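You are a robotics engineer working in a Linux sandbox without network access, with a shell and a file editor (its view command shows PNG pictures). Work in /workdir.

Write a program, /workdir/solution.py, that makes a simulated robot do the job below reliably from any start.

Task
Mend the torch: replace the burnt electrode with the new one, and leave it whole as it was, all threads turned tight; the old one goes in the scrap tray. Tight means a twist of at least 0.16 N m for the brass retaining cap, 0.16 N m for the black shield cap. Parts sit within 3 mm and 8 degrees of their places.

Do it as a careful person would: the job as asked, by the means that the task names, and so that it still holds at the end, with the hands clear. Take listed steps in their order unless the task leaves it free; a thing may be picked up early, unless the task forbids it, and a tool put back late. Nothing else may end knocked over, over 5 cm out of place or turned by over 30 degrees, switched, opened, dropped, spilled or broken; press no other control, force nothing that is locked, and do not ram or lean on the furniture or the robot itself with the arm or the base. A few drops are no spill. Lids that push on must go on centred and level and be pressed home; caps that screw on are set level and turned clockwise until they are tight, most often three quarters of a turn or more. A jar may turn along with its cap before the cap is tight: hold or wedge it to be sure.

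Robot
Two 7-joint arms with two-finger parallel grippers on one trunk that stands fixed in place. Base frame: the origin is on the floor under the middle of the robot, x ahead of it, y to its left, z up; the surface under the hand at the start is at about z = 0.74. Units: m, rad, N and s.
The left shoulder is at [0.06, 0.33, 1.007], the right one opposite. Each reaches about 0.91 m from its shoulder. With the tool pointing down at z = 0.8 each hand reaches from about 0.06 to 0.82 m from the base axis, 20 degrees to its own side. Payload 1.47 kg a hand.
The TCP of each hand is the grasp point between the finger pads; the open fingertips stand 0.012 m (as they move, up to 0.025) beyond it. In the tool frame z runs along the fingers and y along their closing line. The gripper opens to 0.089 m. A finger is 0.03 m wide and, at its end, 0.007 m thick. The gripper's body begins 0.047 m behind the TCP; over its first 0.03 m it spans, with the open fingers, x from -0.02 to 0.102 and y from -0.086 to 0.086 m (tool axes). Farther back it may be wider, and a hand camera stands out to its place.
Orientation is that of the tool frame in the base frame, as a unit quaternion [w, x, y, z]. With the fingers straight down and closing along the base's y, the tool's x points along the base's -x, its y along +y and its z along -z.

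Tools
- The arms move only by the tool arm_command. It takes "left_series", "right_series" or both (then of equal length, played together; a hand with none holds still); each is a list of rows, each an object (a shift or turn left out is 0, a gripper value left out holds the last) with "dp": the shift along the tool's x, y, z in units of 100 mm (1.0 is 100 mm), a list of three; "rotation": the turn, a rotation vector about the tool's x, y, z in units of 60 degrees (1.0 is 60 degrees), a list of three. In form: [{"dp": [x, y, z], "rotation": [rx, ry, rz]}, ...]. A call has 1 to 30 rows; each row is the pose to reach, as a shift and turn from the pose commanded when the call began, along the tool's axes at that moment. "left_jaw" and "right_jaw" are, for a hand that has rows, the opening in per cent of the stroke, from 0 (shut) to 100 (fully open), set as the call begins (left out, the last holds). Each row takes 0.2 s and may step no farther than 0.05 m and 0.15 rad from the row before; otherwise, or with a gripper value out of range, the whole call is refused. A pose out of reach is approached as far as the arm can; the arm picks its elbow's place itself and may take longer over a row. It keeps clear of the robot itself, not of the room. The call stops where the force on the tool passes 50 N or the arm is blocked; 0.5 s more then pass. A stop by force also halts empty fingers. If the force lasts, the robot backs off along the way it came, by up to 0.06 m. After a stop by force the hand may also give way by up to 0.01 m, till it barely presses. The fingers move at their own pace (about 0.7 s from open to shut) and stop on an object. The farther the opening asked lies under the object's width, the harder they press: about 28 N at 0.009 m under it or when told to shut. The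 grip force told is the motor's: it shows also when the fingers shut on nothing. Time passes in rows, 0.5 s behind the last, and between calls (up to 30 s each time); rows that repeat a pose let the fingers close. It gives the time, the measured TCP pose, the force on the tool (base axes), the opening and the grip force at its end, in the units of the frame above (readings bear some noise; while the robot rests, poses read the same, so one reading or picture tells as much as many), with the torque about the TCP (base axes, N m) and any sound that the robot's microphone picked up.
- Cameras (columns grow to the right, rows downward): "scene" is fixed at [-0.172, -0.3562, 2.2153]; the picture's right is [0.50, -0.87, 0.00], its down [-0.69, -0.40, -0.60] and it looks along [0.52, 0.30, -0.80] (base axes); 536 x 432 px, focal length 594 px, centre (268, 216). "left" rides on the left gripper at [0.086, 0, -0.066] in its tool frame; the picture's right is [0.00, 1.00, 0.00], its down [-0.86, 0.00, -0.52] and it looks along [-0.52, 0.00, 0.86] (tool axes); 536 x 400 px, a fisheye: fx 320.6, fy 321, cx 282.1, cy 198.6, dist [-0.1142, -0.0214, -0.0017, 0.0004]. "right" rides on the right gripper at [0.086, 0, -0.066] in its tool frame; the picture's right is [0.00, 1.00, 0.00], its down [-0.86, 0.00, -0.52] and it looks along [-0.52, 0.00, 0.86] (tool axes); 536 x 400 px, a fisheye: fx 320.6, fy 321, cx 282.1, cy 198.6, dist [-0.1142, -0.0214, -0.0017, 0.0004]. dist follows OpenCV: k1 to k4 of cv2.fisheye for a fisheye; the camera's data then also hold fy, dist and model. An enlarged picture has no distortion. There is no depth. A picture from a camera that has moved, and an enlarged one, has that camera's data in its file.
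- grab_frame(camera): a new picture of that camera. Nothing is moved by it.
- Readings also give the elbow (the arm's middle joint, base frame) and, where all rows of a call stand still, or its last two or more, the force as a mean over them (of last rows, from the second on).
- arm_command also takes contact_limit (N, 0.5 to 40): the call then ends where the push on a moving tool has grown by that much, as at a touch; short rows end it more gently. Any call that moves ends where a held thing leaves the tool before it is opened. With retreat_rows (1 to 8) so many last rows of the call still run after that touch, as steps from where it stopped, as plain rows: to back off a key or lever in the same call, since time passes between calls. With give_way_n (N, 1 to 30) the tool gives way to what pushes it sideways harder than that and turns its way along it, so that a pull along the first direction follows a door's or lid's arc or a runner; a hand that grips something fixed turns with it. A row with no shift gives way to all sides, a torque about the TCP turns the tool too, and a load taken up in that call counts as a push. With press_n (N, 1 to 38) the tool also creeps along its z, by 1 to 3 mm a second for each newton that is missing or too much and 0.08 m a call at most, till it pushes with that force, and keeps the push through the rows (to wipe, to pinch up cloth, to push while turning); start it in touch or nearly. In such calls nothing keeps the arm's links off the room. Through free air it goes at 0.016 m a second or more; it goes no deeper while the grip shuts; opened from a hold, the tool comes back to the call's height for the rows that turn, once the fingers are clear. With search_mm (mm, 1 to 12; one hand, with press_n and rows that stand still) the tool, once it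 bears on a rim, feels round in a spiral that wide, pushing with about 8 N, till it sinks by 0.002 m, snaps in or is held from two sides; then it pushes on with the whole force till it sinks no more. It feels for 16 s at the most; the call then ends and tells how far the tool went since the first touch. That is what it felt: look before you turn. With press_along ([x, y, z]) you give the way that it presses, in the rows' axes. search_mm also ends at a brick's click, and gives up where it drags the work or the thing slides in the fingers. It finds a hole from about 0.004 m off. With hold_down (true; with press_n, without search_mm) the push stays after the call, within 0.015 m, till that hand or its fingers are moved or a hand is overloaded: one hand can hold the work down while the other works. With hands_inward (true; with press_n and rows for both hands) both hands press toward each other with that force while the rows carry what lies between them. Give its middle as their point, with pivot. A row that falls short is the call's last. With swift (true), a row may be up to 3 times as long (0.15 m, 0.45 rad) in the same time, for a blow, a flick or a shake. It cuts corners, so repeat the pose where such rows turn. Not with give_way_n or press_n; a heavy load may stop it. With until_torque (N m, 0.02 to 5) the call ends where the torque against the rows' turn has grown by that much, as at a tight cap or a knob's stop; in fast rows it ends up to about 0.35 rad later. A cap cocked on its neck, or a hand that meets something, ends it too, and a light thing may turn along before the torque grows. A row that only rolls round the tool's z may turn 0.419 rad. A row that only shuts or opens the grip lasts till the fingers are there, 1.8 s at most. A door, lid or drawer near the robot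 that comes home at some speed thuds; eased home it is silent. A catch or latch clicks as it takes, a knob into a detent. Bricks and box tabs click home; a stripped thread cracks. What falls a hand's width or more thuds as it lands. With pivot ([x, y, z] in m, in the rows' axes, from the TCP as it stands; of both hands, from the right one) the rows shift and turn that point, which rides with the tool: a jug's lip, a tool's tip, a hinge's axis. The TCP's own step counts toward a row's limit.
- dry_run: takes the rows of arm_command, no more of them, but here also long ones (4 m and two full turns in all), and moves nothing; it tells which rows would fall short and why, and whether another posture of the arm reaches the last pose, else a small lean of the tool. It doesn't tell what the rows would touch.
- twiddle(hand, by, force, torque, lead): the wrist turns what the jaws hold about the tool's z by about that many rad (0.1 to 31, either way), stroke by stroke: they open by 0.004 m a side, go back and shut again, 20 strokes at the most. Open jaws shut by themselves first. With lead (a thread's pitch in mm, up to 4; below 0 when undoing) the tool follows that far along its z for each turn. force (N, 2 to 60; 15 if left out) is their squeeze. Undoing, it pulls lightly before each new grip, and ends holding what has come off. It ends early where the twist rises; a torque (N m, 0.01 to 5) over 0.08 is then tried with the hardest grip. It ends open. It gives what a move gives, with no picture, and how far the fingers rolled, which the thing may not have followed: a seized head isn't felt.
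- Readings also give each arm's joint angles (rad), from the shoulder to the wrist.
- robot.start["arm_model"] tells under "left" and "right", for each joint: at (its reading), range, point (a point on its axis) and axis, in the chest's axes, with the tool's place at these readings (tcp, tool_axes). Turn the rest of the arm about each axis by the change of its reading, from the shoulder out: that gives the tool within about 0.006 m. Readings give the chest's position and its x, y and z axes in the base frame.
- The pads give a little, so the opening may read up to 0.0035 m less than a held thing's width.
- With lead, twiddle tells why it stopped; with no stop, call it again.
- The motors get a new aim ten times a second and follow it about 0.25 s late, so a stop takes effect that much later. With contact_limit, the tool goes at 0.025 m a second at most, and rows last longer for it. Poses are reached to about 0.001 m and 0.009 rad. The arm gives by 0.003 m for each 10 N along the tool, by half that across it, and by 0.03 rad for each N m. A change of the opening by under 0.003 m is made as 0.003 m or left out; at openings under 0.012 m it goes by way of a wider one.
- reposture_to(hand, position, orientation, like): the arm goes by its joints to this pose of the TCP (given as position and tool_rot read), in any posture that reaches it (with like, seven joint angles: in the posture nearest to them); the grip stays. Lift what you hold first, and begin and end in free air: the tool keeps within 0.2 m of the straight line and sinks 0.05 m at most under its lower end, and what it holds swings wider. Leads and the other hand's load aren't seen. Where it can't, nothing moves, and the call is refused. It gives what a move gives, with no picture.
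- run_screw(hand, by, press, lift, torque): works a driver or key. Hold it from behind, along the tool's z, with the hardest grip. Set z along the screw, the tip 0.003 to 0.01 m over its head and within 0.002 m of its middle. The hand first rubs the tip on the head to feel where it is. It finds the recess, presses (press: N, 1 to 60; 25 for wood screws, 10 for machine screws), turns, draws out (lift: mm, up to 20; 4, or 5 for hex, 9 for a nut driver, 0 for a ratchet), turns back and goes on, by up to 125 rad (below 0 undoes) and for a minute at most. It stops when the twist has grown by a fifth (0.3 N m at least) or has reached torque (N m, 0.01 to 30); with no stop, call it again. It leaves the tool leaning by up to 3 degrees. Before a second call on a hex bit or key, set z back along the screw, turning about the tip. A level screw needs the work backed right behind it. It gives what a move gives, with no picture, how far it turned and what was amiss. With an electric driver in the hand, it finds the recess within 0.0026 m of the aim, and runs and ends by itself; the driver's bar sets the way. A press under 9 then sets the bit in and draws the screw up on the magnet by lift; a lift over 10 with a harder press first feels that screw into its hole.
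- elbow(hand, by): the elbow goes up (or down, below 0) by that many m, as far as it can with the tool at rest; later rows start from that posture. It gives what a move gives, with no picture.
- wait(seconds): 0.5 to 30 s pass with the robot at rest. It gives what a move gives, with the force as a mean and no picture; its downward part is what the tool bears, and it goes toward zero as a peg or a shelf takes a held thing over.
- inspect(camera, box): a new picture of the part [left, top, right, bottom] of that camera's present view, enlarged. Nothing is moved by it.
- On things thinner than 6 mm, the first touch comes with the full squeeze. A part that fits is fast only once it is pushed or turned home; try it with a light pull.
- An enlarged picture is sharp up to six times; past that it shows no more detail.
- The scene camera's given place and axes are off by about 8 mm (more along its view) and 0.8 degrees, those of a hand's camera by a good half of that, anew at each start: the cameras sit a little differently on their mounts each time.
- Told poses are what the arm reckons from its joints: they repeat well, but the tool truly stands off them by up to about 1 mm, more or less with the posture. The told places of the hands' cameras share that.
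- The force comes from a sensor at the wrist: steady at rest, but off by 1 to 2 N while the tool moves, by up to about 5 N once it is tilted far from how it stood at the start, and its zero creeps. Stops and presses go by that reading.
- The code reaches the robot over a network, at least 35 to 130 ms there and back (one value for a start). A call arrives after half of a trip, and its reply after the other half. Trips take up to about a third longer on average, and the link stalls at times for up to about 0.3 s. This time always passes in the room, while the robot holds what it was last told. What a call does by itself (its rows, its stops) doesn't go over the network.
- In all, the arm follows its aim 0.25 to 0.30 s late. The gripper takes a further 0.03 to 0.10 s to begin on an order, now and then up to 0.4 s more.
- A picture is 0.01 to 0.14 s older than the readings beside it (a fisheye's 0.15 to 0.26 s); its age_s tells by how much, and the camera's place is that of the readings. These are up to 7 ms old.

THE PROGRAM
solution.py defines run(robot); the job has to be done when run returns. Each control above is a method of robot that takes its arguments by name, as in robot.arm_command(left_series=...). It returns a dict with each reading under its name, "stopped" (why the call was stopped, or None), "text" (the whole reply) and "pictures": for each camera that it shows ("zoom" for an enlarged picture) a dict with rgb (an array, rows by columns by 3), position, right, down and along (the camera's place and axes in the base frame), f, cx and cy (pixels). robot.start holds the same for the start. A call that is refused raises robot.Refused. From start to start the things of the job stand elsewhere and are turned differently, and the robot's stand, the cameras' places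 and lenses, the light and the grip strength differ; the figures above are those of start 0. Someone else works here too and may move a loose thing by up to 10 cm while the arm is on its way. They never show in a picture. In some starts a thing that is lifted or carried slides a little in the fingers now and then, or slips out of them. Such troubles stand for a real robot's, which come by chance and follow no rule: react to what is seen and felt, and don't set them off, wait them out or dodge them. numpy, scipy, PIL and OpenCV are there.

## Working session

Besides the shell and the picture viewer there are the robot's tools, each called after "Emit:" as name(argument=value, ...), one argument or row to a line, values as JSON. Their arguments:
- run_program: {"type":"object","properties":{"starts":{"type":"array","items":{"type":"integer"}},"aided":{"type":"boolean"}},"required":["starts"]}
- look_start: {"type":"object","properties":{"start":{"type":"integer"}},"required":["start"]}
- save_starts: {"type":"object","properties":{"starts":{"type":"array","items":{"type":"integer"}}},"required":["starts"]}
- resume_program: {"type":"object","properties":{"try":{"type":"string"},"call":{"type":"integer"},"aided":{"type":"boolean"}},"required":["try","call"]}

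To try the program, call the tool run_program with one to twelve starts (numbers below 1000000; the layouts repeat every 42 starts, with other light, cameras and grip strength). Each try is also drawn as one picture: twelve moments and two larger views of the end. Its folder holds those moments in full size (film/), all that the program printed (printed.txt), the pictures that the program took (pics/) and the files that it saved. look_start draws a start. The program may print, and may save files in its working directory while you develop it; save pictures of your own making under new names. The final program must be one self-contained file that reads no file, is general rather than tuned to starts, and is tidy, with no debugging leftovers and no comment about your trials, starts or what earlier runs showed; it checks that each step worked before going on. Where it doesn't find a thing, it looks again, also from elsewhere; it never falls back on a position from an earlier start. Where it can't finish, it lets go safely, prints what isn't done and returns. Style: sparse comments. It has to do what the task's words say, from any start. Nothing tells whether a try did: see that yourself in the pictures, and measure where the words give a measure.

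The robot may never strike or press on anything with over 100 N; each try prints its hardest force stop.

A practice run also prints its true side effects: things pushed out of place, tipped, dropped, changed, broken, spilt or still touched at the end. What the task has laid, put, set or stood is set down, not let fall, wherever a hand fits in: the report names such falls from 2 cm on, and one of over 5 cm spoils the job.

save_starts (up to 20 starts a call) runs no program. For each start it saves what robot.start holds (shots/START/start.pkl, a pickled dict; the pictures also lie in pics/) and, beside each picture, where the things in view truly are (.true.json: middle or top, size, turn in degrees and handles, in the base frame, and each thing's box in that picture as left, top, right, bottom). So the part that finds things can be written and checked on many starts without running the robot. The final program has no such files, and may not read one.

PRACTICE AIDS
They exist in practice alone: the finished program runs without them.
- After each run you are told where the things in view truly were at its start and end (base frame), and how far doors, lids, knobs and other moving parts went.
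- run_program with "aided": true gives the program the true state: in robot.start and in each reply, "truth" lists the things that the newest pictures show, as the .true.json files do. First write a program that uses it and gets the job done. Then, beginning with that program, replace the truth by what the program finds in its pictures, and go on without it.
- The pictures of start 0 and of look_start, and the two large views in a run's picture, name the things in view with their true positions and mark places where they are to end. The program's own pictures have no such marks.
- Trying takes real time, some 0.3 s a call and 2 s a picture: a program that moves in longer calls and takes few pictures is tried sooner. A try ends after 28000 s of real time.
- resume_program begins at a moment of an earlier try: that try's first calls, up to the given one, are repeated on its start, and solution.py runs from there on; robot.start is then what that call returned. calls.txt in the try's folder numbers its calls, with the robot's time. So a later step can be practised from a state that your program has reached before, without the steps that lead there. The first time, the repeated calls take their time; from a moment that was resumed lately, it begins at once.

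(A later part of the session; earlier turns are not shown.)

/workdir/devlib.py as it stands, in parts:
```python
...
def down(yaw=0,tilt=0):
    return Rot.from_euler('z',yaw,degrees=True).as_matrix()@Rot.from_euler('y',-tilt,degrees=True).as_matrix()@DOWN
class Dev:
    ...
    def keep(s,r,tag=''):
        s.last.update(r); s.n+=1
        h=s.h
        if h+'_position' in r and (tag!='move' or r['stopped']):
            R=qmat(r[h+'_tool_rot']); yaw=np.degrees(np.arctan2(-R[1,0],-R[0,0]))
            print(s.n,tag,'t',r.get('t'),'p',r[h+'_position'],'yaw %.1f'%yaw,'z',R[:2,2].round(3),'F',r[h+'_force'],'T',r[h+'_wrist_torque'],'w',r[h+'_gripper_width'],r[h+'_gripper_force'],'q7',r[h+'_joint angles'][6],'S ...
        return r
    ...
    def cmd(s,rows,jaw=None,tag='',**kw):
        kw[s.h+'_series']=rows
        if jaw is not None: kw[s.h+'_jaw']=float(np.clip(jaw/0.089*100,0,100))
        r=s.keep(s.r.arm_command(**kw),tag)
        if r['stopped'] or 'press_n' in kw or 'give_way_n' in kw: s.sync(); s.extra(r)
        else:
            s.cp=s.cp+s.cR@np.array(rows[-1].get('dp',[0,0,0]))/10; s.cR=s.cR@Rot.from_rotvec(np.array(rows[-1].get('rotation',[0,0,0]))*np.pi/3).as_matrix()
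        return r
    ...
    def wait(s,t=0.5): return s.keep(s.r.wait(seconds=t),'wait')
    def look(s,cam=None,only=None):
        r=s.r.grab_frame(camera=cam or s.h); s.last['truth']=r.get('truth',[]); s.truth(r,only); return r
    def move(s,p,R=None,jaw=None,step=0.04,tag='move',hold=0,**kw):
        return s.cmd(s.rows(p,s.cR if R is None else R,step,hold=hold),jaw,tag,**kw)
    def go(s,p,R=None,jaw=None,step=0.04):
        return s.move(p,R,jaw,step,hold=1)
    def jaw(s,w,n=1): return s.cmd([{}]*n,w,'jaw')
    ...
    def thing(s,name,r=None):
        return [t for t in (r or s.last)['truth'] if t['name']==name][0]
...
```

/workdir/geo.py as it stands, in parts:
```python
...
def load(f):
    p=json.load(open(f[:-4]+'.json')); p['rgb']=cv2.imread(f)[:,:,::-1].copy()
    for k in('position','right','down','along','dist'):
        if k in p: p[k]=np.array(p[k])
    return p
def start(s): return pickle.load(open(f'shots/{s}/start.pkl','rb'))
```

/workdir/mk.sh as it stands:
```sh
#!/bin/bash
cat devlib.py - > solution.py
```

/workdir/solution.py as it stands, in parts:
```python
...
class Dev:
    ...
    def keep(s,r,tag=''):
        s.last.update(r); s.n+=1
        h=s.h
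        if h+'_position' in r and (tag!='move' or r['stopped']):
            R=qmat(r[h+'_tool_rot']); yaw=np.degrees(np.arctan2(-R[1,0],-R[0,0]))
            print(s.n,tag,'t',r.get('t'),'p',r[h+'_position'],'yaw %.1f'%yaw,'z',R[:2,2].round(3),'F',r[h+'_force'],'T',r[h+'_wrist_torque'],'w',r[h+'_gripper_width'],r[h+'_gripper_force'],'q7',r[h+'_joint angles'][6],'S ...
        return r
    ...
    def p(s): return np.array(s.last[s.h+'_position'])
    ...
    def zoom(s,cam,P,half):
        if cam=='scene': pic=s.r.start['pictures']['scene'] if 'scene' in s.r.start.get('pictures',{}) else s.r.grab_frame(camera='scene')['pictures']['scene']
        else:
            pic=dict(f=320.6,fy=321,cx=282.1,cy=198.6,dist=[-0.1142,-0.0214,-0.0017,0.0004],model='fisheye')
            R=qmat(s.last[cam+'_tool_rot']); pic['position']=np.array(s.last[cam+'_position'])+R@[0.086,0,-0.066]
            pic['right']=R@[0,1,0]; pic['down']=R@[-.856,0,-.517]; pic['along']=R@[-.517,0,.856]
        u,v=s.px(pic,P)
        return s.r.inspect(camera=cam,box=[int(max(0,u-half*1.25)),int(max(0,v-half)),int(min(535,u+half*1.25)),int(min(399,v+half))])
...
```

View /workdir/v/a.png

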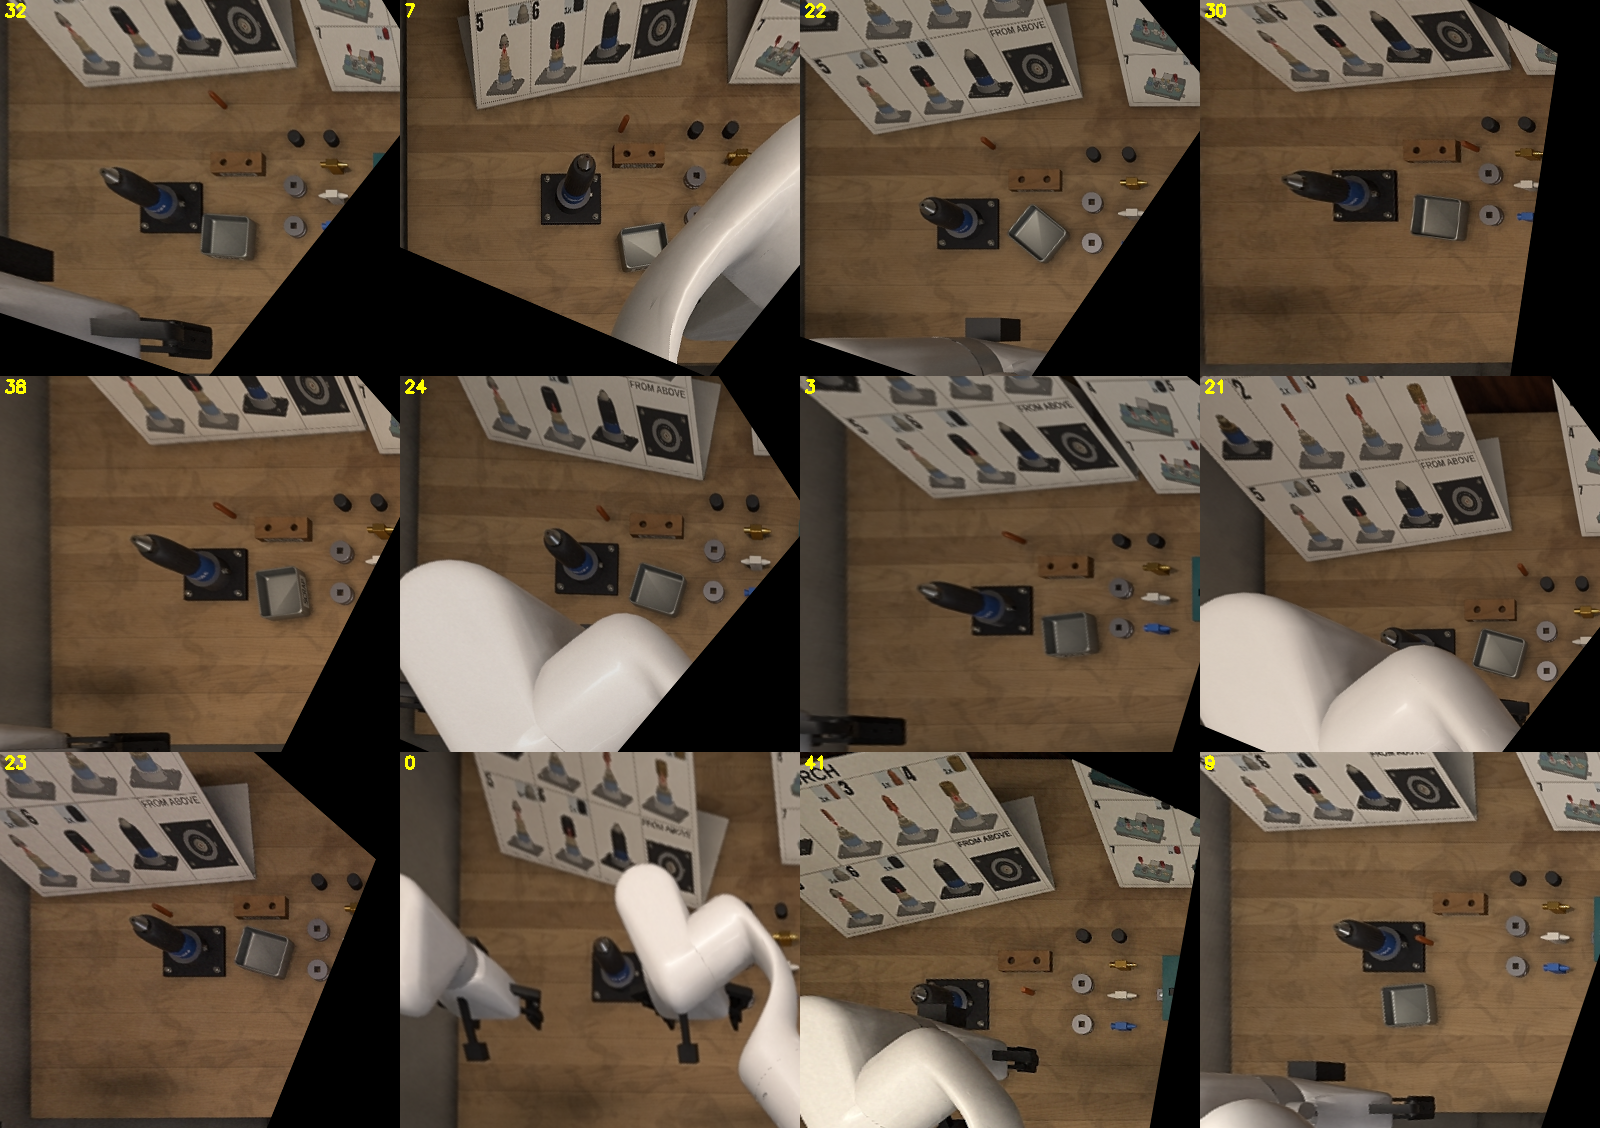

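```bash
cd /workdir; ./mk.sh <<'E'
import time
def run(robot):
    d=Dev(robot)
    c=np.array(d.thing('black shield cap')['centre'])
    d.go([c[0],c[1],0.92],down(90))
    for tgt in ([0,0,0.90],[-0.15,0,0.83],[0,0,0.895],[0.02,0.03,0.9]):
        t=np.array([c[0],c[1],0])+tgt
        d.go(t); print('err',((d.p-t)*1000).round(1),end=' ')
        d.keep(robot.wait(seconds=0.5),'move'); print('w',((d.p-t)*1000).round(1),end=' ')
        for k in range(3):
            d.go(d.cp+(t-d.p)*0.8); print(((d.p-t)*1000).round(1),end=' ')
        print('cmd',((d.cp-t)*1000).round(1))
    def roll(a,dz=0,step=0.41,**kw):
        n=int(np.ceil(abs(a)/step))
        r=d.cmd([dict(dp=[0,0,dz*10*(k+1)/n],rotation=[0,0,a*(k+1)/n/(np.pi/3)]) for k in range(n)],tag='roll',**kw)
    d.go([c[0],c[1],0.89],down(30),jaw=0.066); d.go([c[0],c[1],0.826])
    for k in range(5):
        d.jaw(0); roll(-np.radians(300),-0.002*300/360)
        z=d.cp.copy(); r=d.move(d.cp+[0,0,0.004],contact_limit=5,step=0.002,tag='pull'); d.look(only=['black shield'])
        if not r['stopped']: break
        d.move([c[0],c[1],0.826],jaw=0.06); roll(np.radians(300)); d.go([c[0],c[1],0.826+0.0017*(k+1)],down(30))
E
```

```text
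(no output)
```

Emit:
run_program(
  starts=[23],
  aided=true,
)

```text
start 23: the program ran to its end; ended at 71 s after 48 calls; force stops 0; side effects: plasma outer is still touched; picture: runs/016_start23/film.png
truly, at the start (base frame, m): new electrode middle [0.775, 0.26, 0.758], turned 69.0 degrees; torch shield middle [0.7, 0.21, 0.85], turned -90.0 degrees; black shield cap middle [0.7, 0.21, 0.82], turned -90.0 degrees; plasma scrap top [0.692, 0.064, 0.744], turned -106.0 degrees
truly, at the end (base frame, m): new electrode middle [0.775, 0.26, 0.758], turned 69.0 degrees; torch shield middle [0.7, 0.21, 0.85], turned -89.0 degrees; black shield cap middle [0.699, 0.211, 0.829], turned 30.0 degrees; plasma scrap top [0.692, 0.064, 0.744], turned -106.0 degrees; scrap tray middle [0.692, 0.064, 0.752], turned -106.0 degrees; leaflet middle [0.922, 0.306, 0.873], turned -85.0 degrees; drive roll middle [0.66, -0.038, 0.747], turned -90.0 degrees; drive roll middle [0.74, -0.038, 0.747], turned -90.0 degrees; black roll knob middle [0.835, -0.04, 0.749], turned -90.0 degrees; white wire guide middle [0.715, -0.12, 0.755], turned -90.0 degrees; blue wire guide middle [0.655, -0.124, 0.755], turned -90.0 degrees; brass wire guide middle [0.775, -0.122, 0.755], turned -90.0 degrees; black roll knob middle [0.835, -0.11, 0.749], turned -90.0 degrees
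 roll t 34.6 p [0.6999, 0.2101, 0.827] yaw -29.8 z [0. 0.] F [0.8, 0.1, -1.7] T [0.02, 0.02, 0.01] w 0.0479 27.6 q7 2.377 
26 pull t 36.0 p [0.6999, 0.2101, 0.827] yaw -29.9 z [0. 0.] F [-0.7, 0.1, -1.1] T [0.02, 0.02, 0.04] w 0.0479 27.9 q7 2.377 STOP stopped in row 3 (left hand): the force on the tool changed by as much as was asked; the c
     []
     black shield cap [0.7, 0.21, 0.821] [0.048, 0.048, 0.054] -150.0 0 [0.794, 0.848]
28 roll t 40.2 p [0.7002, 0.2095, 0.8258] yaw 29.9 z [0.001 0.002] F [-0.1, -0.1, -0.1] T [0.01, -0.02, 0.01] w 0.0601 0.0 q7 -2.517 
30 jaw t 42.8 p [0.7, 0.21, 0.8278] yaw 29.8 z [-0.002  0.001] F [0.3, 0.1, 0.1] T [0.03, 0.05, 0.01] w 0.0479 27.5 q7 -2.519 
31 roll t 46.1 p [0.7, 0.2098, 0.8295] yaw -30.1 z [0.002 0.001] F [-0.4, -0.2, -0.3] T [0.02, 0.02, 0.03] w 0.0479 27.9 q7 2.375 
32 pull t 47.4 p [0.7, 0.2098, 0.8295] yaw -30.1 z [0.002 0.001] F [-0.5, -0.1, -0.9] T [0.03, 0.02, 0.04] w 0.0479 27.3 q7 2.374 STOP stopped in row 3 (left hand): the force on the tool changed by as much as was asked; the c
     []
     black shield cap [0.7, 0.21, 0.823] [0.048, 0.048, 0.054] 150.0 0 [0.796, 0.85]
34 roll t 51.6 p [0.7004, 0.2103, 0.8264] yaw 29.9 z [0.001 0.002] F [0.2, 0.1, -0.1] T [-0.02, 0.03, -0.01] w 0.0601 0.0 q7 -2.505 
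36 jaw t 54.5 p [0.7004, 0.2105, 0.8299] yaw 30.1 z [ 0.001 -0.004] F [2.6, -0.7, 0.9] T [0.04, 0.06, 0.01] w 0.0479 28.0 q7 -2.505 
37 roll t 57.7 p [0.7004, 0.2099, 0.8313] yaw -29.9 z [-0.001 -0.004] F [-0.8, -3.2, 0.1] T [0.14, -0.33, -0.03] w 0.0479 27.8 q7 2.382 
38 pull t 59.0 p [0.7004, 0.2099, 0.8313] yaw -29.8 z [-0.001 -0.002] F [0.3, -1.1, -0.1] T [-0.01, -0.03, 0.01] w 0.0479 27.2 q7 2.386 STOP stopped in row 3 (left hand): the force on the tool changed by as much as was asked; the c
     []
     black shield cap [0.7, 0.21, 0.824] [0.048, 0.048, 0.054] 90.0 0 [0.797, 0.851]
40 roll t 63.8 p [0.6999, 0.2098, 0.8258] yaw 29.8 z [-0.004  0.001] F [0.0, -0.2, -0.2] T [0.01, 0.02, 0.0] w 0.0601 0.0 q7 -2.501 
42 jaw t 66.6 p [0.7002, 0.2104, 0.8311] yaw 30.1 z [-0.004  0.001] F [3.4, -1.0, 0.0] T [0.04, 0.06, 0.0] w 0.0479 27.7 q7 -2.498 
43 roll t 69.9 p [0.7, 0.2101, 0.8336] yaw -29.9 z [-0.006  0.002] F [0.7, -0.8, -0.7] T [-0.03, -0.09, 0.0] w 0.0479 28.0 q7 2.388 
44 pull t 71.1 p [0.6995, 0.2105, 0.8364] yaw -30.0 z [-0.006 -0.   ] F [0.1, 0.1, -0.6] T [-0.02, 0.02, -0.01] w 0.0479 28.1 q7 2.386 
     black shield cap [0.699, 0.211, 0.829] [0.048, 0.048, 0.054] 30.0 1 [0.802, 0.857]
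```

```bash
cd /workdir; cut -c1-170 runs/016_start23/printed.txt | grep -v '\[\]'
```

```text
err [-0.6  0.1 -0.3] w [-0.2  0.  -0.1] [-0.2 -0.1  0. ] [-0.2 -0.1  0. ] [-0.2  0.   0. ] cmd [0.5 0.2 0.1]
err [-0.8 -0.2 -0.1] w [-0.4 -0.1  0. ] [-0.4 -0.1  0. ] [1.  0.3 0. ] [-0.7 -0.3 -0.1] cmd [-0.2 -0.1  0. ]
err [ 0.2  0.5 -0.1] w [0.1 0.4 0.2] [0.1 0.4 0.2] [-0.5 -0.8 -1.3] [-0.1  0.3  0. ] cmd [ 0.2 -0.   0.7]
err [-0.4  0.6 -0.5] w [-0.6 -0.2 -0.1] [0.  0.9 0. ] [ 0.4 -0.4 -0.4] [ 0.5 -0.3 -0.3] cmd [ 0.2 -0.2  0.4]
24 jaw t 31.3 p [0.6995, 0.2101, 0.8255] yaw 30.1 z [-0.001  0.002] F [0.0, -0.1, 0.2] T [0.0, 0.02, 0.0] w 0.0479 27.9 q7 -2.503 
25 roll t 34.6 p [0.6999, 0.2101, 0.827] yaw -29.8 z [0. 0.] F [0.8, 0.1, -1.7] T [0.02, 0.02, 0.01] w 0.0479 27.6 q7 2.377 
26 pull t 36.0 p [0.6999, 0.2101, 0.827] yaw -29.9 z [0. 0.] F [-0.7, 0.1, -1.1] T [0.02, 0.02, 0.04] w 0.0479 27.9 q7 2.377 STOP stopped in row 3 (left hand): the force 
     black shield cap [0.7, 0.21, 0.821] [0.048, 0.048, 0.054] -150.0 0 [0.794, 0.848]
28 roll t 40.2 p [0.7002, 0.2095, 0.8258] yaw 29.9 z [0.001 0.002] F [-0.1, -0.1, -0.1] T [0.01, -0.02, 0.01] w 0.0601 0.0 q7 -2.517 
30 jaw t 42.8 p [0.7, 0.21, 0.8278] yaw 29.8 z [-0.002  0.001] F [0.3, 0.1, 0.1] T [0.03, 0.05, 0.01] w 0.0479 27.5 q7 -2.519 
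31 roll t 46.1 p [0.7, 0.2098, 0.8295] yaw -30.1 z [0.002 0.001] F [-0.4, -0.2, -0.3] T [0.02, 0.02, 0.03] w 0.0479 27.9 q7 2.375 
32 pull t 47.4 p [0.7, 0.2098, 0.8295] yaw -30.1 z [0.002 0.001] F [-0.5, -0.1, -0.9] T [0.03, 0.02, 0.04] w 0.0479 27.3 q7 2.374 STOP stopped in row 3 (left hand): the f
     black shield cap [0.7, 0.21, 0.823] [0.048, 0.048, 0.054] 150.0 0 [0.796, 0.85]
34 roll t 51.6 p [0.7004, 0.2103, 0.8264] yaw 29.9 z [0.001 0.002] F [0.2, 0.1, -0.1] T [-0.02, 0.03, -0.01] w 0.0601 0.0 q7 -2.505 
36 jaw t 54.5 p [0.7004, 0.2105, 0.8299] yaw 30.1 z [ 0.001 -0.004] F [2.6, -0.7, 0.9] T [0.04, 0.06, 0.01] w 0.0479 28.0 q7 -2.505 
37 roll t 57.7 p [0.7004, 0.2099, 0.8313] yaw -29.9 z [-0.001 -0.004] F [-0.8, -3.2, 0.1] T [0.14, -0.33, -0.03] w 0.0479 27.8 q7 2.382 
38 pull t 59.0 p [0.7004, 0.2099, 0.8313] yaw -29.8 z [-0.001 -0.002] F [0.3, -1.1, -0.1] T [-0.01, -0.03, 0.01] w 0.0479 27.2 q7 2.386 STOP stopped in row 3 (left hand):
     black shield cap [0.7, 0.21, 0.824] [0.048, 0.048, 0.054] 90.0 0 [0.797, 0.851]
40 roll t 63.8 p [0.6999, 0.2098, 0.8258] yaw 29.8 z [-0.004  0.001] F [0.0, -0.2, -0.2] T [0.01, 0.02, 0.0] w 0.0601 0.0 q7 -2.501 
42 jaw t 66.6 p [0.7002, 0.2104, 0.8311] yaw 30.1 z [-0.004  0.001] F [3.4, -1.0, 0.0] T [0.04, 0.06, 0.0] w 0.0479 27.7 q7 -2.498 
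43 roll t 69.9 p [0.7, 0.2101, 0.8336] yaw -29.9 z [-0.006  0.002] F [0.7, -0.8, -0.7] T [-0.03, -0.09, 0.0] w 0.0479 28.0 q7 2.388 
44 pull t 71.1 p [0.6995, 0.2105, 0.8364] yaw -30.0 z [-0.006 -0.   ] F [0.1, 0.1, -0.6] T [-0.02, 0.02, -0.01] w 0.0479 28.1 q7 2.386 
     black shield cap [0.699, 0.211, 0.829] [0.048, 0.048, 0.054] 30.0 1 [0.802, 0.857]
```

```bash
cd /workdir; cat > aided.py <<'E'
import numpy as np, pickle
from scipy.spatial.transform import Rotation as Rot
np.set_printoptions(precision=4, suppress=True, linewidth=200)
UP=np.array([0,0,1.])
def attitude(yaw, lean=0.0):
    return Rot.from_euler('ZY',[yaw,lean],degrees=True).as_matrix()@np.diag([-1.,1.,-1.])
class Arm:
    def __init__(s,robot,side):
        s.robot=robot; s.side=side; s.read(robot.start); s.aim_p=s.p.copy(); s.aim_R=s.R.copy(); s.doubt=1.0; s.log=[]; s.pics=[]; s.held=None
    def read(s,r):
        s.reply=r; g=lambda k: r[f'{s.side}_{k}']
        s.p=np.array(g('position')); s.R=Rot.from_quat(np.roll(g('tool_rot'),-1)).as_matrix()
        s.width=g('gripper_width'); s.force=np.array(g('force')); s.torque=np.array(g('wrist_torque')); s.q7=g('joint angles')[6]
    def angles(s):
        R=s.aim_R; yaw=np.degrees(np.arctan2(-R[0,1],R[1,1])); guess=170+np.degrees(s.q7)
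        return guess+(yaw-guess+180)%360-180, np.degrees(np.arctan2(R[2,0],-R[2,2]))
    def send(s,steps,jaw=None,**kw):
        rows=[dict(dp=(d*10).tolist(),rotation=(w*3/np.pi).tolist()) for d,w in steps]
        kw2={s.side+'_series':rows,**kw}
        if jaw is not None: kw2[s.side+'_jaw']=float(np.clip(jaw/0.00089,0,100))
        r=s.robot.arm_command(**kw2); s.read(r); stop=r['stopped']
        d,w=steps[-1]; p=s.aim_p+s.aim_R@d; R=s.aim_R@Rot.from_rotvec(w).as_matrix()
        if stop and "row's line" in stop and np.linalg.norm(d)>0 and np.linalg.norm(w)<0.02:
            u=s.aim_R@d/np.linalg.norm(d); s.aim_p=s.aim_p+u*(u@(s.p-s.aim_p)); s.doubt=max(s.doubt,0.4)
        elif stop or 'press_n' in kw: s.aim_p,s.aim_R,s.doubt=s.p.copy(),s.R.copy(),1.0
        else: s.aim_p,s.aim_R=p,R
        s.log.append(dict(t=r['t'],p=s.p,R=s.R,w=s.width,F=s.force,T=s.torque,stop=stop,truth=r.get('truth'),held=s.held,elbow=r[s.side+'_elbow'],aim=s.aim_p,kw=kw,text=[l for l in r['text'].split('\n') if not l.startswith(('left','right','chest','t:','stopped'))]))
        return stop
    def go(s,p,yaw=None,lean=None,jaw=None,step=0.045,**kw):
        y0,l0=s.angles(); y1=y0 if yaw is None else yaw; l1=(l0 if yaw is None else 0) if lean is None else lean
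        p0=s.aim_p.copy(); p=np.array(p,float)
        n=int(np.ceil(max(np.linalg.norm(p-p0)/step,np.hypot(y1-y0,l1-l0)/7.8,1)))
        poses=[(p0+(p-p0)*f,attitude(y0+(y1-y0)*f,l0+(l1-l0)*f)) for f in np.arange(1,n+1)/n]
        while poses:
            part,poses=poses[:21],poses[21:]
            if not poses and not kw: part+=part[-1:]*2
            stop=s.send([(s.aim_R.T@(q-s.aim_p),Rot.from_matrix(s.aim_R.T@R).as_rotvec()) for q,R in part],jaw,**kw); jaw=None
            if stop: return stop
        if not kw and np.linalg.norm(s.p-s.aim_p)<0.003:
            g=s.doubt/(s.doubt+1); s.doubt=s.doubt*(1-g)+0.01
            s.aim_p+=g*(s.p-s.aim_p); s.aim_R=Rot.from_rotvec(g*Rot.from_matrix(s.R@s.aim_R.T).as_rotvec()).as_matrix()@s.aim_R
    def jaw(s,w): return s.send([(np.zeros(3),np.zeros(3))],w)
    def roll(s,deg,rise=0,step=23,hold=0,**kw):
        n=int(np.ceil(abs(deg)/step)); fs=list(np.arange(1,n+1)/n)+[1]*hold
        return s.send([(np.array([0,0,-rise*f]),np.array([0,0,-np.radians(deg)*f])) for f in fs],**kw)
    def shot(s,tag,P=None,half=60):
        if P is None: r=s.robot.grab_frame(camera='left'); pic=r['pictures']['left']
        else:
            pic=dict(s.robot.start['pictures']['left']); d=s.R.T@(np.array(P)-s.p)-[0.086,0,-0.066]
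            x,y,z=d[1],d@[-.856,0,-.517],d@[-.517,0,.856]; rr=np.hypot(x,y); th=np.arctan2(rr,z); k=pic['dist']; td=th*(1+k[0]*th**2+k[1]*th**4)
            u,v=pic['cx']+pic['f']*td*x/rr,pic['cy']+pic['f']*td*y/rr
            r=s.robot.inspect(camera='left',box=[int(max(0,u-half)),int(max(0,v-half)),int(min(535,u+half)),int(min(399,v+half))]); pic=r['pictures']['zoom']
        s.truth={t['name']:t for t in r.get('truth',[])}
        s.pics.append(dict(tag=tag,pic=pic,p=s.p,R=s.R,w=s.width,truth=s.truth,held=s.held)); return s.truth
NAME=dict(cap='black shield cap',shield='torch shield',brass='brass retaining cap',nozzle='copper nozzle',old='burnt electrode',new='new electrode')
SEAT=dict(cap=.793,shield=.834,brass=.803,nozzle=.814,old=.814,new=.814)
GRIP=dict(cap=.033,shield=.027,brass=.031,nozzle=.044,old=.037,new=.037)
HIGH=dict(cap=.054,shield=.031,brass=.031,nozzle=.046,old=.036,new=.036)
WIDE=dict(cap=.048,shield=.033,brass=.034,nozzle=.02,old=.012,new=.012)
def job(robot,a):
    right=Arm(robot,'right'); right.go([0.36,-0.3,1.12],20)
    a.go([0.55,0.2,1.07],180,31,jaw=0); t=a.shot('survey'); T=np.array([*t[NAME['cap']]['centre'][:2],0.])
    for dx,dy in((-0.15,-0.15),(0.03,-0.1),(-0.05,0.1)): a.go(T+[dx,dy,1.07],180,31); t.update(a.shot('survey'))
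    a.go(T+[0,0,1.0],180,0)
    for yaw,z,off in((315,.9,0),(225,.93,0.02),(135,.9,0),(45,.93,0.02)):
        a.go(T+[0,0,z]+attitude(yaw)[:,1]*off,yaw,jaw=0.089); a.shot('cal',T+[0,0,.81],95)
    E=np.array(t[NAME['new']]['centre']); Y=np.array(t['scrap tray']['centre'])
    cands=[T+[dx,dy,0.74] for dx in(-0.12,-0.21) for dy in(0.12,0.045,-0.03,-0.105)]
    spots=[c for c in cands if np.hypot(*(c-E)[:2])>0.07 and np.hypot(*(c-Y)[:2])>0.11]
    at={}
    def held(n,tag): a.shot(tag,a.p-UP*(GRIP[n]-HIGH[n]/2),95 if n=='cap' else 70)
    def unscrew(n,pitch):
        z=SEAT[n]+GRIP[n]; a.go(T+UP*0.9,30,jaw=WIDE[n]+0.016); a.go(T+UP*z,30)
        for k in range(8):
            a.jaw(0); a.roll(300,pitch*300/360); z+=pitch*300/360
            if k>=2 and not a.go(a.aim_p+UP*0.005,step=0.003,contact_limit=5): break
            a.go(T+UP*z,jaw=WIDE[n]+0.012); a.roll(-300)
        print(n,'off after',k+1); a.held=n
        a.go(T+UP*(0.873+GRIP[n]),step=0.015); a.roll(-240)
    def take(n):
        a.go(T+UP*0.9,90,jaw=WIDE[n]+0.016); a.shot('torch_'+n,T+UP*0.83,70); a.go(T+UP*(SEAT[n]+GRIP[n]),90); a.jaw(0); a.held=n
        a.go(T+UP*(SEAT[n]+GRIP[n]+(0.018 if n=='old' else 0.045)),step=0.015)
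    def put(n,P):
        held(n,'held'); a.go([P[0],P[1],a.aim_p[2]],90); a.shot('spot'); a.go(P+UP*(GRIP[n]+0.012)); held(n,'held')
        a.go(P+UP*(GRIP[n]-0.01),step=0.004,contact_limit=3); a.held=None; a.jaw(WIDE[n]+0.014)
        a.go(P+UP*(HIGH[n]+0.045)); a.shot('table_'+n,P+UP*HIGH[n]/2,70); a.go([P[0],P[1],0.9]); at[n]=P
    def fetch(n,yaw=90):
        P=at[n]
        for k in range(3):
            a.go([P[0],P[1],0.9],yaw,jaw=WIDE[n]+0.02); a.go(P+UP*(HIGH[n]+0.045)); t=a.shot('table_'+n,P+UP*HIGH[n]/2,70); t=a.shot('wide')[NAME[n]]
            Q=np.array([*t['centre'][:2],0.74]); far=np.linalg.norm(Q-P); P=Q
            if t['tilt']>10: raise RuntimeError(f'{n} lies {t}')
            if far<0.004: break
            print(n,'moved',far)
        a.go(P+UP*GRIP[n]); a.jaw(0); a.held=n; held(n,'held')
        top=dict(new=.822,nozzle=.85,brass=.86,shield=.86,cap=.865)[n]
        a.go([P[0],P[1],max(top+0.012+GRIP[n],0.88)]); a.go(T+UP*a.aim_p[2],90); held(n,'over')
        a.go(T+UP*(SEAT[n]+GRIP[n]-0.002),90,step=0.004,contact_limit=4); print(n,'rests',(a.p[2]-GRIP[n]-SEAT[n]).round(4),a.force)
    def screw(n):
        if True: a.held=None; z=a.aim_p[2]; a.jaw(WIDE[n]+0.012); a.roll(240)
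        for k in range(9):
            a.go(T+UP*z,330); a.jaw(0); z0=a.p[2]
            stop=a.roll(-300,step=15,press_n=4,until_torque=0.12); print(n,k,'dz',(a.p[2]-z0).round(4),'yaw %.0f'%a.angles()[0],a.torque,a.force,stop)
            if stop: break
            z=max(a.p[2],SEAT[n]+GRIP[n]); a.jaw(WIDE[n]+0.012); a.roll(330-a.angles()[0])
        a.jaw(WIDE[n]+0.012); a.roll(150-a.angles()[0]); a.go(T+UP*(SEAT[n]+GRIP[n]),150); a.jaw(0); out=[]
        for k in range(14):
            a.roll(-4,hold=1); out.append(a.torque[2])
            if a.torque[2]>0.3: break
        print(n,'torques',np.array(out)); a.shot('x')
    def leave(n): a.held=None; a.jaw(WIDE[n]+0.014); a.go(T+UP*0.9); a.go(T+UP*0.9,90); a.shot('torch_'+n,T+UP*0.83,70)
    unscrew('cap',0.002); put('cap',spots.pop(0)); take('shield'); put('shield',spots.pop(0))
    unscrew('brass',0.0015); put('brass',spots.pop(0)); take('nozzle'); put('nozzle',spots.pop(0))
    take('old'); a.go(Y*[1,1,0]+[0,0.06,0.9]); Y=np.array(a.shot('tray')['scrap tray']['centre']); a.go(Y*[1,1,0]+UP*0.87); Y=np.array(a.shot('tray')['scrap tray']['centre']); put('old',Y*[1,1,0]+UP*0.744)
    a.go(T+UP*0.9,90); a.shot('torch_bare',T+UP*0.81,70)
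    at['new']=E*[1,1,0]+UP*0.74; az=np.degrees(np.arctan2(*(E-T)[1::-1]))
    fetch('new',np.clip((az+180)%360,30,330)); leave('new')
    for n in('nozzle','brass','shield','cap'):
        fetch(n)
        if n in('brass','cap'): screw(n)
        leave(n)
def run(robot):
    a=Arm(robot,'left')
    try: job(robot,a)
    except Exception as e: print('FAIL',repr(e)); a.shot('fail')
    pickle.dump(dict(log=a.log,pics=a.pics),open('data.pkl','wb'))
E
cp aided.py solution.py
```

```text
(no output)
```

Emit:
run_program(
  starts=[4,11,17],
  aided=true,
)

```text
start 4: the program ran to its end; ended at 330 s after 189 calls; force stops 0; side effects: none; picture: runs/017_start4/film.png
truly, at the start (base frame, m): new electrode middle [0.587, 0.248, 0.758], turned -15.0 degrees; torch shield middle [0.6, 0.16, 0.85], turned -90.0 degrees; black shield cap middle [0.6, 0.16, 0.82], turned -90.0 degrees; plasma scrap top [0.591, 0.03, 0.744], turned 100.0 degrees; blue wire guide middle [0.555, -0.174, 0.755], turned -90.0 degrees; drive roll middle [0.56, -0.088, 0.747], turned -90.0 degrees; white wire guide middle [0.615, -0.17, 0.755], turned -90.0 degrees; drive roll middle [0.64, -0.088, 0.747], turned -90.0 degrees; scrap tray middle [0.591, 0.03, 0.752], turned 100.0 degrees; brass wire guide middle [0.675, -0.173, 0.755], turned -90.0 degrees; black roll knob middle [0.735, -0.09, 0.749], turned -90.0 degrees; black roll knob middle [0.735, -0.16, 0.749], turned -90.0 degrees
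truly, at the end (base frame, m): new electrode middle [0.728, 0.316, 0.746], turned 139.0 degrees; torch shield middle [0.6, 0.159, 0.85], turned 78.0 degrees; black shield cap middle [0.6, 0.16, 0.822], turned 73.0 degrees; plasma scrap top [0.591, 0.03, 0.744], turned 100.0 degrees; scrap tray middle [0.591, 0.03, 0.752], turned 100.0 degrees; drive roll middle [0.56, -0.088, 0.747], turned -90.0 degrees; drive roll middle [0.64, -0.088, 0.747], turned -90.0 degrees; blue wire guide middle [0.555, -0.174, 0.755], turned -90.0 degrees; white wire guide middle [0.615, -0.17, 0.755], turned -90.0 degrees; black roll knob middle [0.735, -0.09, 0.749], turned -90.0 degrees; brass wire guide middle [0.675, -0.173, 0.755], turned -90.0 degrees; black roll knob middle [0.735, -0.16, 0.749], turned -90.0 degrees; leaflet middle [0.855, 0.181, 0.873], turned -94.0 degrees
cap off after 7
brass off after 8
new rests 0.0341 [1.3 2.8 0.7]
FAIL KeyError('copper nozzle')

start 11: the program ran to its end; ended at 210 s after 150 calls; force stops 0; side effects: pressed on wallx- with the arm or base; picture: runs/017_start11/film.png
truly, at the start (base frame, m): new electrode middle [0.657, 0.143, 0.758], turned 49.0 degrees; torch shield middle [0.55, 0.16, 0.85], turned -90.0 degrees; black shield cap middle [0.55, 0.16, 0.82], turned -90.0 degrees; plasma scrap top [0.457, 0.034, 0.744], turned -107.0 degrees; scrap tray middle [0.457, 0.034, 0.752], turned -107.0 degrees; drive roll middle [0.51, -0.088, 0.747], turned -90.0 degrees; blue wire guide middle [0.505, -0.174, 0.755], turned -90.0 degrees; white wire guide middle [0.565, -0.17, 0.755], turned -90.0 degrees; drive roll middle [0.59, -0.088, 0.747], turned -90.0 degrees; brass wire guide middle [0.625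, -0.173, 0.755], turned -90.0 degrees
truly, at the end (base frame, m): new electrode middle [0.55, 0.16, 0.832], turned -32.0 degrees; copper nozzle middle [0.367, 0.231, 0.752], turned -159.0 degrees; torch shield middle [0.427, 0.204, 0.755], turned -94.0 degrees; brass retaining cap middle [0.445, 0.241, 0.756], turned 102.0 degrees; black shield cap middle [0.43, 0.281, 0.767], turned 152.0 degrees; burnt electrode middle [0.456, 0.034, 0.762], turned -90.0 degrees; plasma scrap top [0.457, 0.034, 0.744], turned -107.0 degrees; scrap tray middle [0.457, 0.034, 0.752], turned -107.0 degrees; drive roll middle [0.51, -0.088, 0.747], turned -90.0 degrees; drive roll middle [0.59, -0.088, 0.747], turned -90.0 degrees; blue wire guide middle [0.505, -0.174, 0.755], turned -90.0 degrees; white wire guide middle [0.565, -0.17, 0.755], turned -90.0 degrees; black roll knob middle [0.685, -0.09, 0.749], turned -90.0 degrees; leaflet middle [0.843, 0.17, 0.873], turned -94.0 degrees; brass wire guide middle [0.625, -0.173, 0.755], turned -90.0 degrees
cap off after 4
brass off after 4
new rests 0.0005 [-0.1  0.3  0.8]
FAIL RuntimeError("nozzle lies {'name': 'copper nozzle', 'centre': [0.367, 0.231, 0.752], 'size': [0.025, 0.025, 0.046], 'yaw': -159.0, 'tilt': 97, 'foot_top_z': [0.731, 0.772]}")

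start 17: the program ran to its end; ended at 60 s after 37 calls; force stops 2, the hardest at 50 N; side effects: pressed on wallx- with the arm or base; picture: runs/017_start17/film.png
truly, at the start (base frame, m): new electrode middle [0.697, 0.182, 0.758], turned 82.0 degrees; torch shield middle [0.6, 0.16, 0.85], turned -90.0 degrees; black shield cap middle [0.6, 0.16, 0.82], turned -90.0 degrees; plasma scrap top [0.589, 0.01, 0.744], turned -87.0 degrees; drive roll middle [0.56, -0.088, 0.747], turned -90.0 degrees; blue wire guide middle [0.555, -0.174, 0.755], turned -90.0 degrees; scrap tray middle [0.589, 0.01, 0.752], turned -87.0 degrees; white wire guide middle [0.615, -0.17, 0.755], turned -90.0 degrees; drive roll middle [0.64, -0.088, 0.747], turned -90.0 degrees; brass wire guide middle [0.675, -0.173, 0.755], turned -90.0 degrees
truly, at the end (base frame, m): new electrode middle [0.697, 0.182, 0.758], turned 82.0 degrees; copper nozzle middle [0.6, 0.161, 0.837], turned -90.0 degrees; torch shield middle [0.6, 0.161, 0.85], turned -30.0 degrees; black shield cap middle [0.6, 0.16, 0.82], turned -90.0 degrees; plasma scrap top [0.589, 0.01, 0.744], turned -87.0 degrees; scrap tray middle [0.589, 0.01, 0.752], turned -87.0 degrees; drive roll middle [0.56, -0.088, 0.747], turned -90.0 degrees; drive roll middle [0.64, -0.088, 0.747], turned -90.0 degrees; leaflet middle [0.898, 0.219, 0.873], turned -88.0 degrees; black roll knob middle [0.735, -0.09, 0.749], turned -90.0 degrees; white wire guide middle [0.615, -0.17, 0.755], turned -90.0 degrees; blue wire guide middle [0.555, -0.174, 0.755], turned -90.0 degrees; brass wire guide middle [0.675, -0.173, 0.755], turned -90.0 degrees; black roll knob middle [0.735, -0.16, 0.749], turned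 -90.0 degrees
cap off after 3
FAIL Refused('row 1 steps farther than a row can; nothing moved')
```

```bash
cd /workdir; ls runs | tail -3; du -sh runs; df -h . | tail -1
```

```text
017_start11
017_start17
017_start4
182M	runs
/dev/vda        252G  1.7G   80G   3% /
```

```bash
cd /workdir; cat > showlog.py <<'E'
import pickle,sys,numpy as np
np.set_printoptions(precision=4, suppress=True, linewidth=220)
D=pickle.load(open(f'runs/{sys.argv[1]}/data.pkl','rb'))
a,b=int(sys.argv[2]),int(sys.argv[3])
for i,l in enumerate(D['log']):
    if not a<=i<b: continue
    R=l['R']; yaw=np.degrees(np.arctan2(-R[0,1],R[1,1]))%360
    if len(sys.argv)>4 and not(l['stop'] or any('heard' in t or 'leant' in t for t in l['text'])): continue
    print(i,l['t'],l['p'],'y%.0f'%yaw,'w',l['w'],'F',l['F'],'el %.2f'%l['elbow'][1],l['held'],(l['stop'] or '')[:70].replace('stopped in row ','').replace('(left hand): ',''),[t for t in l['text'] if 'heard' in t or 'leant' in t] or '')
E
python3 showlog.py 017_start17 0 30; python3 showlog.py 017_start11 0 300 x | cut -c1-200;  python3 showlog.py 017_start4 8 32 | cut -c1-170
```

```text
0 7.0 [0.5257 0.2123 1.075 ] y203 w 0.0 F [ 0.   0.  -0.2] el 0.27 None  
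1 8.6 [0.5504 0.2006 1.07  ] y180 w 0.0 F [ 0.   0.  -0.2] el 0.29 None  
2 10.7 [0.4491 0.0098 1.0699] y180 w 0.0 F [ 0.1 -0.1 -0.1] el 0.26 None  
3 12.8 [0.6302 0.0595 1.0703] y180 w 0.0 F [0.2 0.  0. ] el 0.33 None  
4 14.8 [0.55   0.2602 1.0708] y180 w 0.0 F [ 0.3 -0.1 -0.3] el 0.26 None  
5 16.7 [0.6003 0.1604 1.0001] y180 w 0.0 F [0.2 0.1 0.1] el 0.35 None  
6 21.3 [0.6002 0.1603 0.9002] y315 w 0.0888 F [-0.1  0.1 -0.3] el 0.32 None  
7 24.7 [0.6145 0.1462 0.9302] y225 w 0.0888 F [ 0.   0.1 -0.2] el 0.34 None  
8 28.2 [0.6    0.1601 0.9005] y135 w 0.0888 F [ 0.   0.1 -0.1] el 0.39 None  
9 30.5 [0.5945 0.1532 0.9131] y112 w 0.0888 F [ 0.1  0.2 -0.1] el 0.38 None 5 the arm was blocked (forearm on somethin ['the left forearm leant on something, up to 56 N']
10 33.0 [0.5952 0.1481 0.9143] y82 w 0.0641 F [ 0.   0.2 -0.1] el 0.39 None 6 the arm was blocked; the commanded pose  ['the left forearm leant on something, up to 51 N']
11 35.2 [0.5961 0.1466 0.8848] y61 w 0.0641 F [ 0.1  0.5 -0.2] el 0.39 None 5 the arm was blocked (forearm on somethin ['the left forearm leant on something, up to 49 N']
12 36.6 [0.5966 0.1461 0.8896] y61 w 0.0 F [-2.4  1.1  7.8] el 0.38 None  
13 38.2 [0.599  0.1471 0.8898] y110 w 0.0 F [-0.5 -0.2  0.4] el 0.36 None 3 the held thing left the tool; the comman 
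14 39.3 [0.6032 0.1496 0.865 ] y110 w 0.0608 F [ 0.2  0.2 -0.2] el 0.36 None 3 the force on the tool passed its limit a 
15 41.7 [0.6027 0.1429 0.8705] y36 w 0.0599 F [ 0.2  0.2 -0.1] el 0.39 None 5 the arm was blocked (forearm on somethin ['the left forearm leant on something, up to 41 N']
16 43.3 [0.5967 0.1551 0.8728] y37 w 0.026 F [-23.7  21.   14.4] el 0.39 None  
17 46.8 [0.601  0.1587 0.874 ] y336 w 0.0255 F [-12.3  20.4   9.4] el 0.28 None  
18 48.8 [0.6076 0.1621 0.8406] y336 w 0.068 F [ 8.5  2.2 10.5] el 0.28 None  
19 52.6 [0.5867 0.1468 0.8262] y53 w 0.0664 F [-2.6 -0.7 -2.3] el 0.39 None 14 the arm was blocked (forearm on somethi ['the left forearm leant on something, up to 219 N']
20 53.5 [0.5839 0.1375 0.8281] y52 w 0.0515 F [  4.6 -12.7  -0.8] el 0.38 None 1 the arm was blocked (forearm on somethin ['the left forearm leant on something, up to 72 N']
21 54.8 [0.5951 0.1199 0.8347] y105 w 0.0305 F [ 2.6 -1.6 -1. ] el 0.35 None 5 the force on the tool passed its limit a 
22 55.9 [0.5942 0.1199 0.8399] y105 w 0.0305 F [ 0.8 -2.3 -0.5] el 0.35 None  
23 58.1 [0.5993 0.1606 0.9061] y105 w 0.0305 F [ 0.   0.  -0.1] el 0.36 cap  
24 60.2 [0.5992 0.1547 0.9118] y53 w 0.0305 F [ 0.1 -0.1 -0.2] el 0.38 cap 4 the arm was blocked (forearm on somethin ['the left forearm leant on something, up to 43 N']
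22 60.5 [0.5496 0.1612 0.8311] y331 w 0.048 F [-0.3  4.6 -0.2] el 0.07 None 2 the force on the tool changed by as much 
30 78.5 [0.4723 0.2395 0.9009] y90 w 0.048 F [ 0.2 -0.1 -1.2] el 0.38 cap 5 the arm was blocked (forearm on somethin ['the left forearm leant on something, up to 127 N']
31 80.1 [0.4308 0.2806 0.7855] y90 w 0.048 F [-0.2  0.3 -0.6] el 0.27 cap  ['the left forearm leant on something, up to 30 N']
32 81.7 [0.4308 0.2797 0.7744] y90 w 0.048 F [-0.1  0.4  0.1] el 0.26 cap 5 the force on the tool changed by as much 
40 94.3 [0.4528 0.1925 0.9004] y89 w 0.0328 F [-0.4  0.4 -1.3] el 0.37 shield 4 the arm was blocked (forearm on somethin ['the left forearm leant on something, up to 284 N']
42 97.6 [0.4301 0.2053 0.7675] y89 w 0.0328 F [-0.5  0.2  0.2] el 0.23 shield 5 the force on the tool changed by as much 
45 101.9 [0.4297 0.203  0.8634] y88 w 0.0472 F [-0.1  0.2  0.2] el 0.37 None 3 the arm was blocked (forearm on somethin ['the left forearm leant on something, up to 47 N']
58 130.6 [0.5498 0.1612 0.8375] y331 w 0.0336 F [-0.4  4.4 -0.6] el 0.07 None 2 the force on the tool changed by as much 
66 147.8 [0.458  0.211  0.8971] y89 w 0.0336 F [1.3 2.2 0.4] el 0.38 brass 5 the arm was blocked (forearm on somethin ['the left forearm leant on something, up to 186 N']
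67 148.7 [0.4532 0.2111 0.8942] y88 w 0.0336 F [-0.4  0.2 -0.5] el 0.38 brass 2 the arm was blocked (forearm on somethin ['the left forearm leant on something, up to 43 N']
68 150.0 [0.4493 0.2125 0.8875] y88 w 0.0336 F [-0.7  0.5 -0.7] el 0.38 brass 4 the arm was blocked (forearm on somethin ['the left forearm leant on something, up to 58 N']
69 151.0 [0.4485 0.2112 0.8872] y88 w 0.048 F [-0.5  0.6  0. ] el 0.38 None  ['the left forearm leant on something, up to 24 N', 'heard: thud']
70 151.8 [0.4478 0.2121 0.8864] y88 w 0.048 F [-0.2  0.3  0.2] el 0.38 None 2 the arm was blocked (forearm on somethin ['the left forearm leant on something, up to 42 N']
71 153.4 [0.4449 0.2127 0.8855] y87 w 0.048 F [-0.3  0.4  0. ] el 0.37 None 2 the arm was blocked (forearm on somethin ['the left forearm leant on something, up to 58 N']
76 161.2 [0.4383 0.1824 0.8988] y90 w 0.0196 F [-0.1  0.3 -0.2] el 0.37 nozzle 5 the arm was blocked (forearm on somethin ['the left forearm leant on something, up to 88 N']
77 162.3 [0.4175 0.1877 0.877 ] y89 w 0.0196 F [-0.4  0.1 -0.5] el 0.38 nozzle 3 the arm was blocked; the commanded pose  ['the left forearm leant on something, up to 16 N']
78 166.1 [0.3921 0.1907 0.8434] y89 w 0.0196 F [-0.4  0.6 -0.7] el 0.37 nozzle 13 the arm was blocked (forearm on somethi ['the left forearm leant on something, up to 59 N']
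80 168.0 [0.3811 0.1943 0.839 ] y89 w 0.0336 F [-0.2  0.4  0.2] el 0.38 None 2 the arm was blocked (forearm on somethin ['the left forearm leant on something, up to 33 N']
81 169.7 [0.3784 0.1824 0.8397] y88 w 0.0336 F [0.  0.7 0. ] el 0.37 None 2 the arm was blocked (forearm on somethin ['the left forearm leant on something, up to 51 N']
90 183.0 [0.4569 0.0338 0.7812] y90 w 0.012 F [-0.4  0.5  1.1] el 0.17 old 5 the force on the tool changed by as much 
101 202.7 [0.5502 0.1602 0.8515] y90 w 0.0116 F [-0.1  0.3  0.8] el 0.21 new 8 the force on the tool changed by as much 
105 208.5 [0.4319 0.1856 0.8962] y90 w 0.0396 F [0.  0.2 0.5] el 0.37 None 5 the arm was blocked (forearm on somethin ['the left forearm leant on something, up to 76 N']
106 210.3 [0.4175 0.1886 0.8855] y90 w 0.0396 F [-0.1  0.4  0.1] el 0.37 None 2 the arm was blocked (forearm on somethin ['the left forearm leant on something, up to 36 N']
8 28.6 [0.5997 0.1599 0.9002] y135 w 0.0888 F [0.1 0.  0. ] el 0.37 None  
9 31.6 [0.5897 0.1556 0.9214] y88 w 0.0888 F [-0.1  0.   0.1] el 0.38 None 8 the arm was blocked (forearm on somethin ['the left forearm leant on something, up to 55 N']
10 34.1 [0.5939 0.1519 0.9173] y63 w 0.0641 F [ 0.2  0.1 -0.2] el 0.39 None 5 the arm was blocked; the commanded pose  ['the left forearm leant on something, up to 46 N']
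11 35.7 [0.5948 0.1461 0.8811] y46 w 0.0641 F [ 0.2  0.  -0.3] el 0.39 None 4 the arm was blocked (forearm on somethin ['the left forearm leant on something, up to 65 N']
12 36.8 [0.5908 0.1487 0.8853] y46 w 0.0157 F [-6.3  3.8  9.2] el 0.39 None 1 the arm was blocked (forearm on somethin ['the left forearm leant on something, up to 46 N']
13 38.8 [0.5963 0.1473 0.8894] y137 w 0.0 F [0.1 0.3 0.8] el 0.35 None 5 the held thing left the tool; the comman 
14 40.2 [0.6002 0.1563 0.8336] y136 w 0.0652 F [-2.1 -3.8  9.7] el 0.36 None  
15 42.0 [0.6005 0.1561 0.8346] y73 w 0.0655 F [-0.6 -0.6  5.3] el 0.39 None 5 the arm was blocked (forearm on somethin ['the left forearm leant on something, up to 33 N']
16 47.6 [0.6    0.1565 0.835 ] y73 w 0.0641 F [-2.2  1.3  0.8] el 0.38 None  ['the left forearm leant on something, up to 7 N']
17 51.5 [0.5986 0.1624 0.838 ] y13 w 0.0577 F [-9.2  9.3  4. ] el 0.10 None  
18 52.8 [0.6008 0.1556 0.8345] y13 w 0.068 F [-1.9 -4.7  8.2] el 0.10 None  
19 56.2 [0.6021 0.1594 0.8312] y73 w 0.0669 F [ 3.7 -0.3  2.2] el 0.22 None  
20 61.8 [0.6012 0.1599 0.831 ] y73 w 0.0655 F [ 3.7 -0.2  2.9] el 0.22 None  
21 65.2 [0.6018 0.1607 0.8328] y13 w 0.0624 F [4.6 0.  2.1] el 0.10 None  
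22 66.4 [0.6017 0.1608 0.8328] y13 w 0.0619 F [ 3.1  0.5 -0.3] el 0.10 None 2 the force on the tool changed by as much 
23 67.6 [0.6014 0.1583 0.834 ] y13 w 0.0652 F [ 1.8 -1.4  3.3] el 0.10 None  
24 71.0 [0.6014 0.1594 0.8336] y73 w 0.0661 F [3.5 0.8 2.7] el 0.22 None  
25 76.7 [0.601  0.1601 0.8337] y73 w 0.0641 F [4.7 2.  3.1] el 0.22 None  
26 80.0 [0.6011 0.1609 0.8349] y12 w 0.0613 F [4.8 0.9 4.1] el 0.10 None  
27 81.4 [0.601 0.161 0.835] y12 w 0.0608 F [3.4 1.1 1.8] el 0.10 None 2 the force on the tool changed by as much 
28 83.1 [0.601  0.1559 0.835 ] y13 w 0.0675 F [ 3.2 -5.4  3.8] el 0.10 None  
29 86.5 [0.6039 0.1596 0.8344] y73 w 0.068 F [10.4 -0.3 -0.7] el 0.22 None  
30 92.1 [0.6038 0.1596 0.8344] y73 w 0.068 F [12.3 -0.9 -1.2] el 0.22 None  
31 95.5 [0.6021 0.1572 0.8356] y12 w 0.0664 F [ 7.5 -3.3  1.5] el 0.10 None  
```

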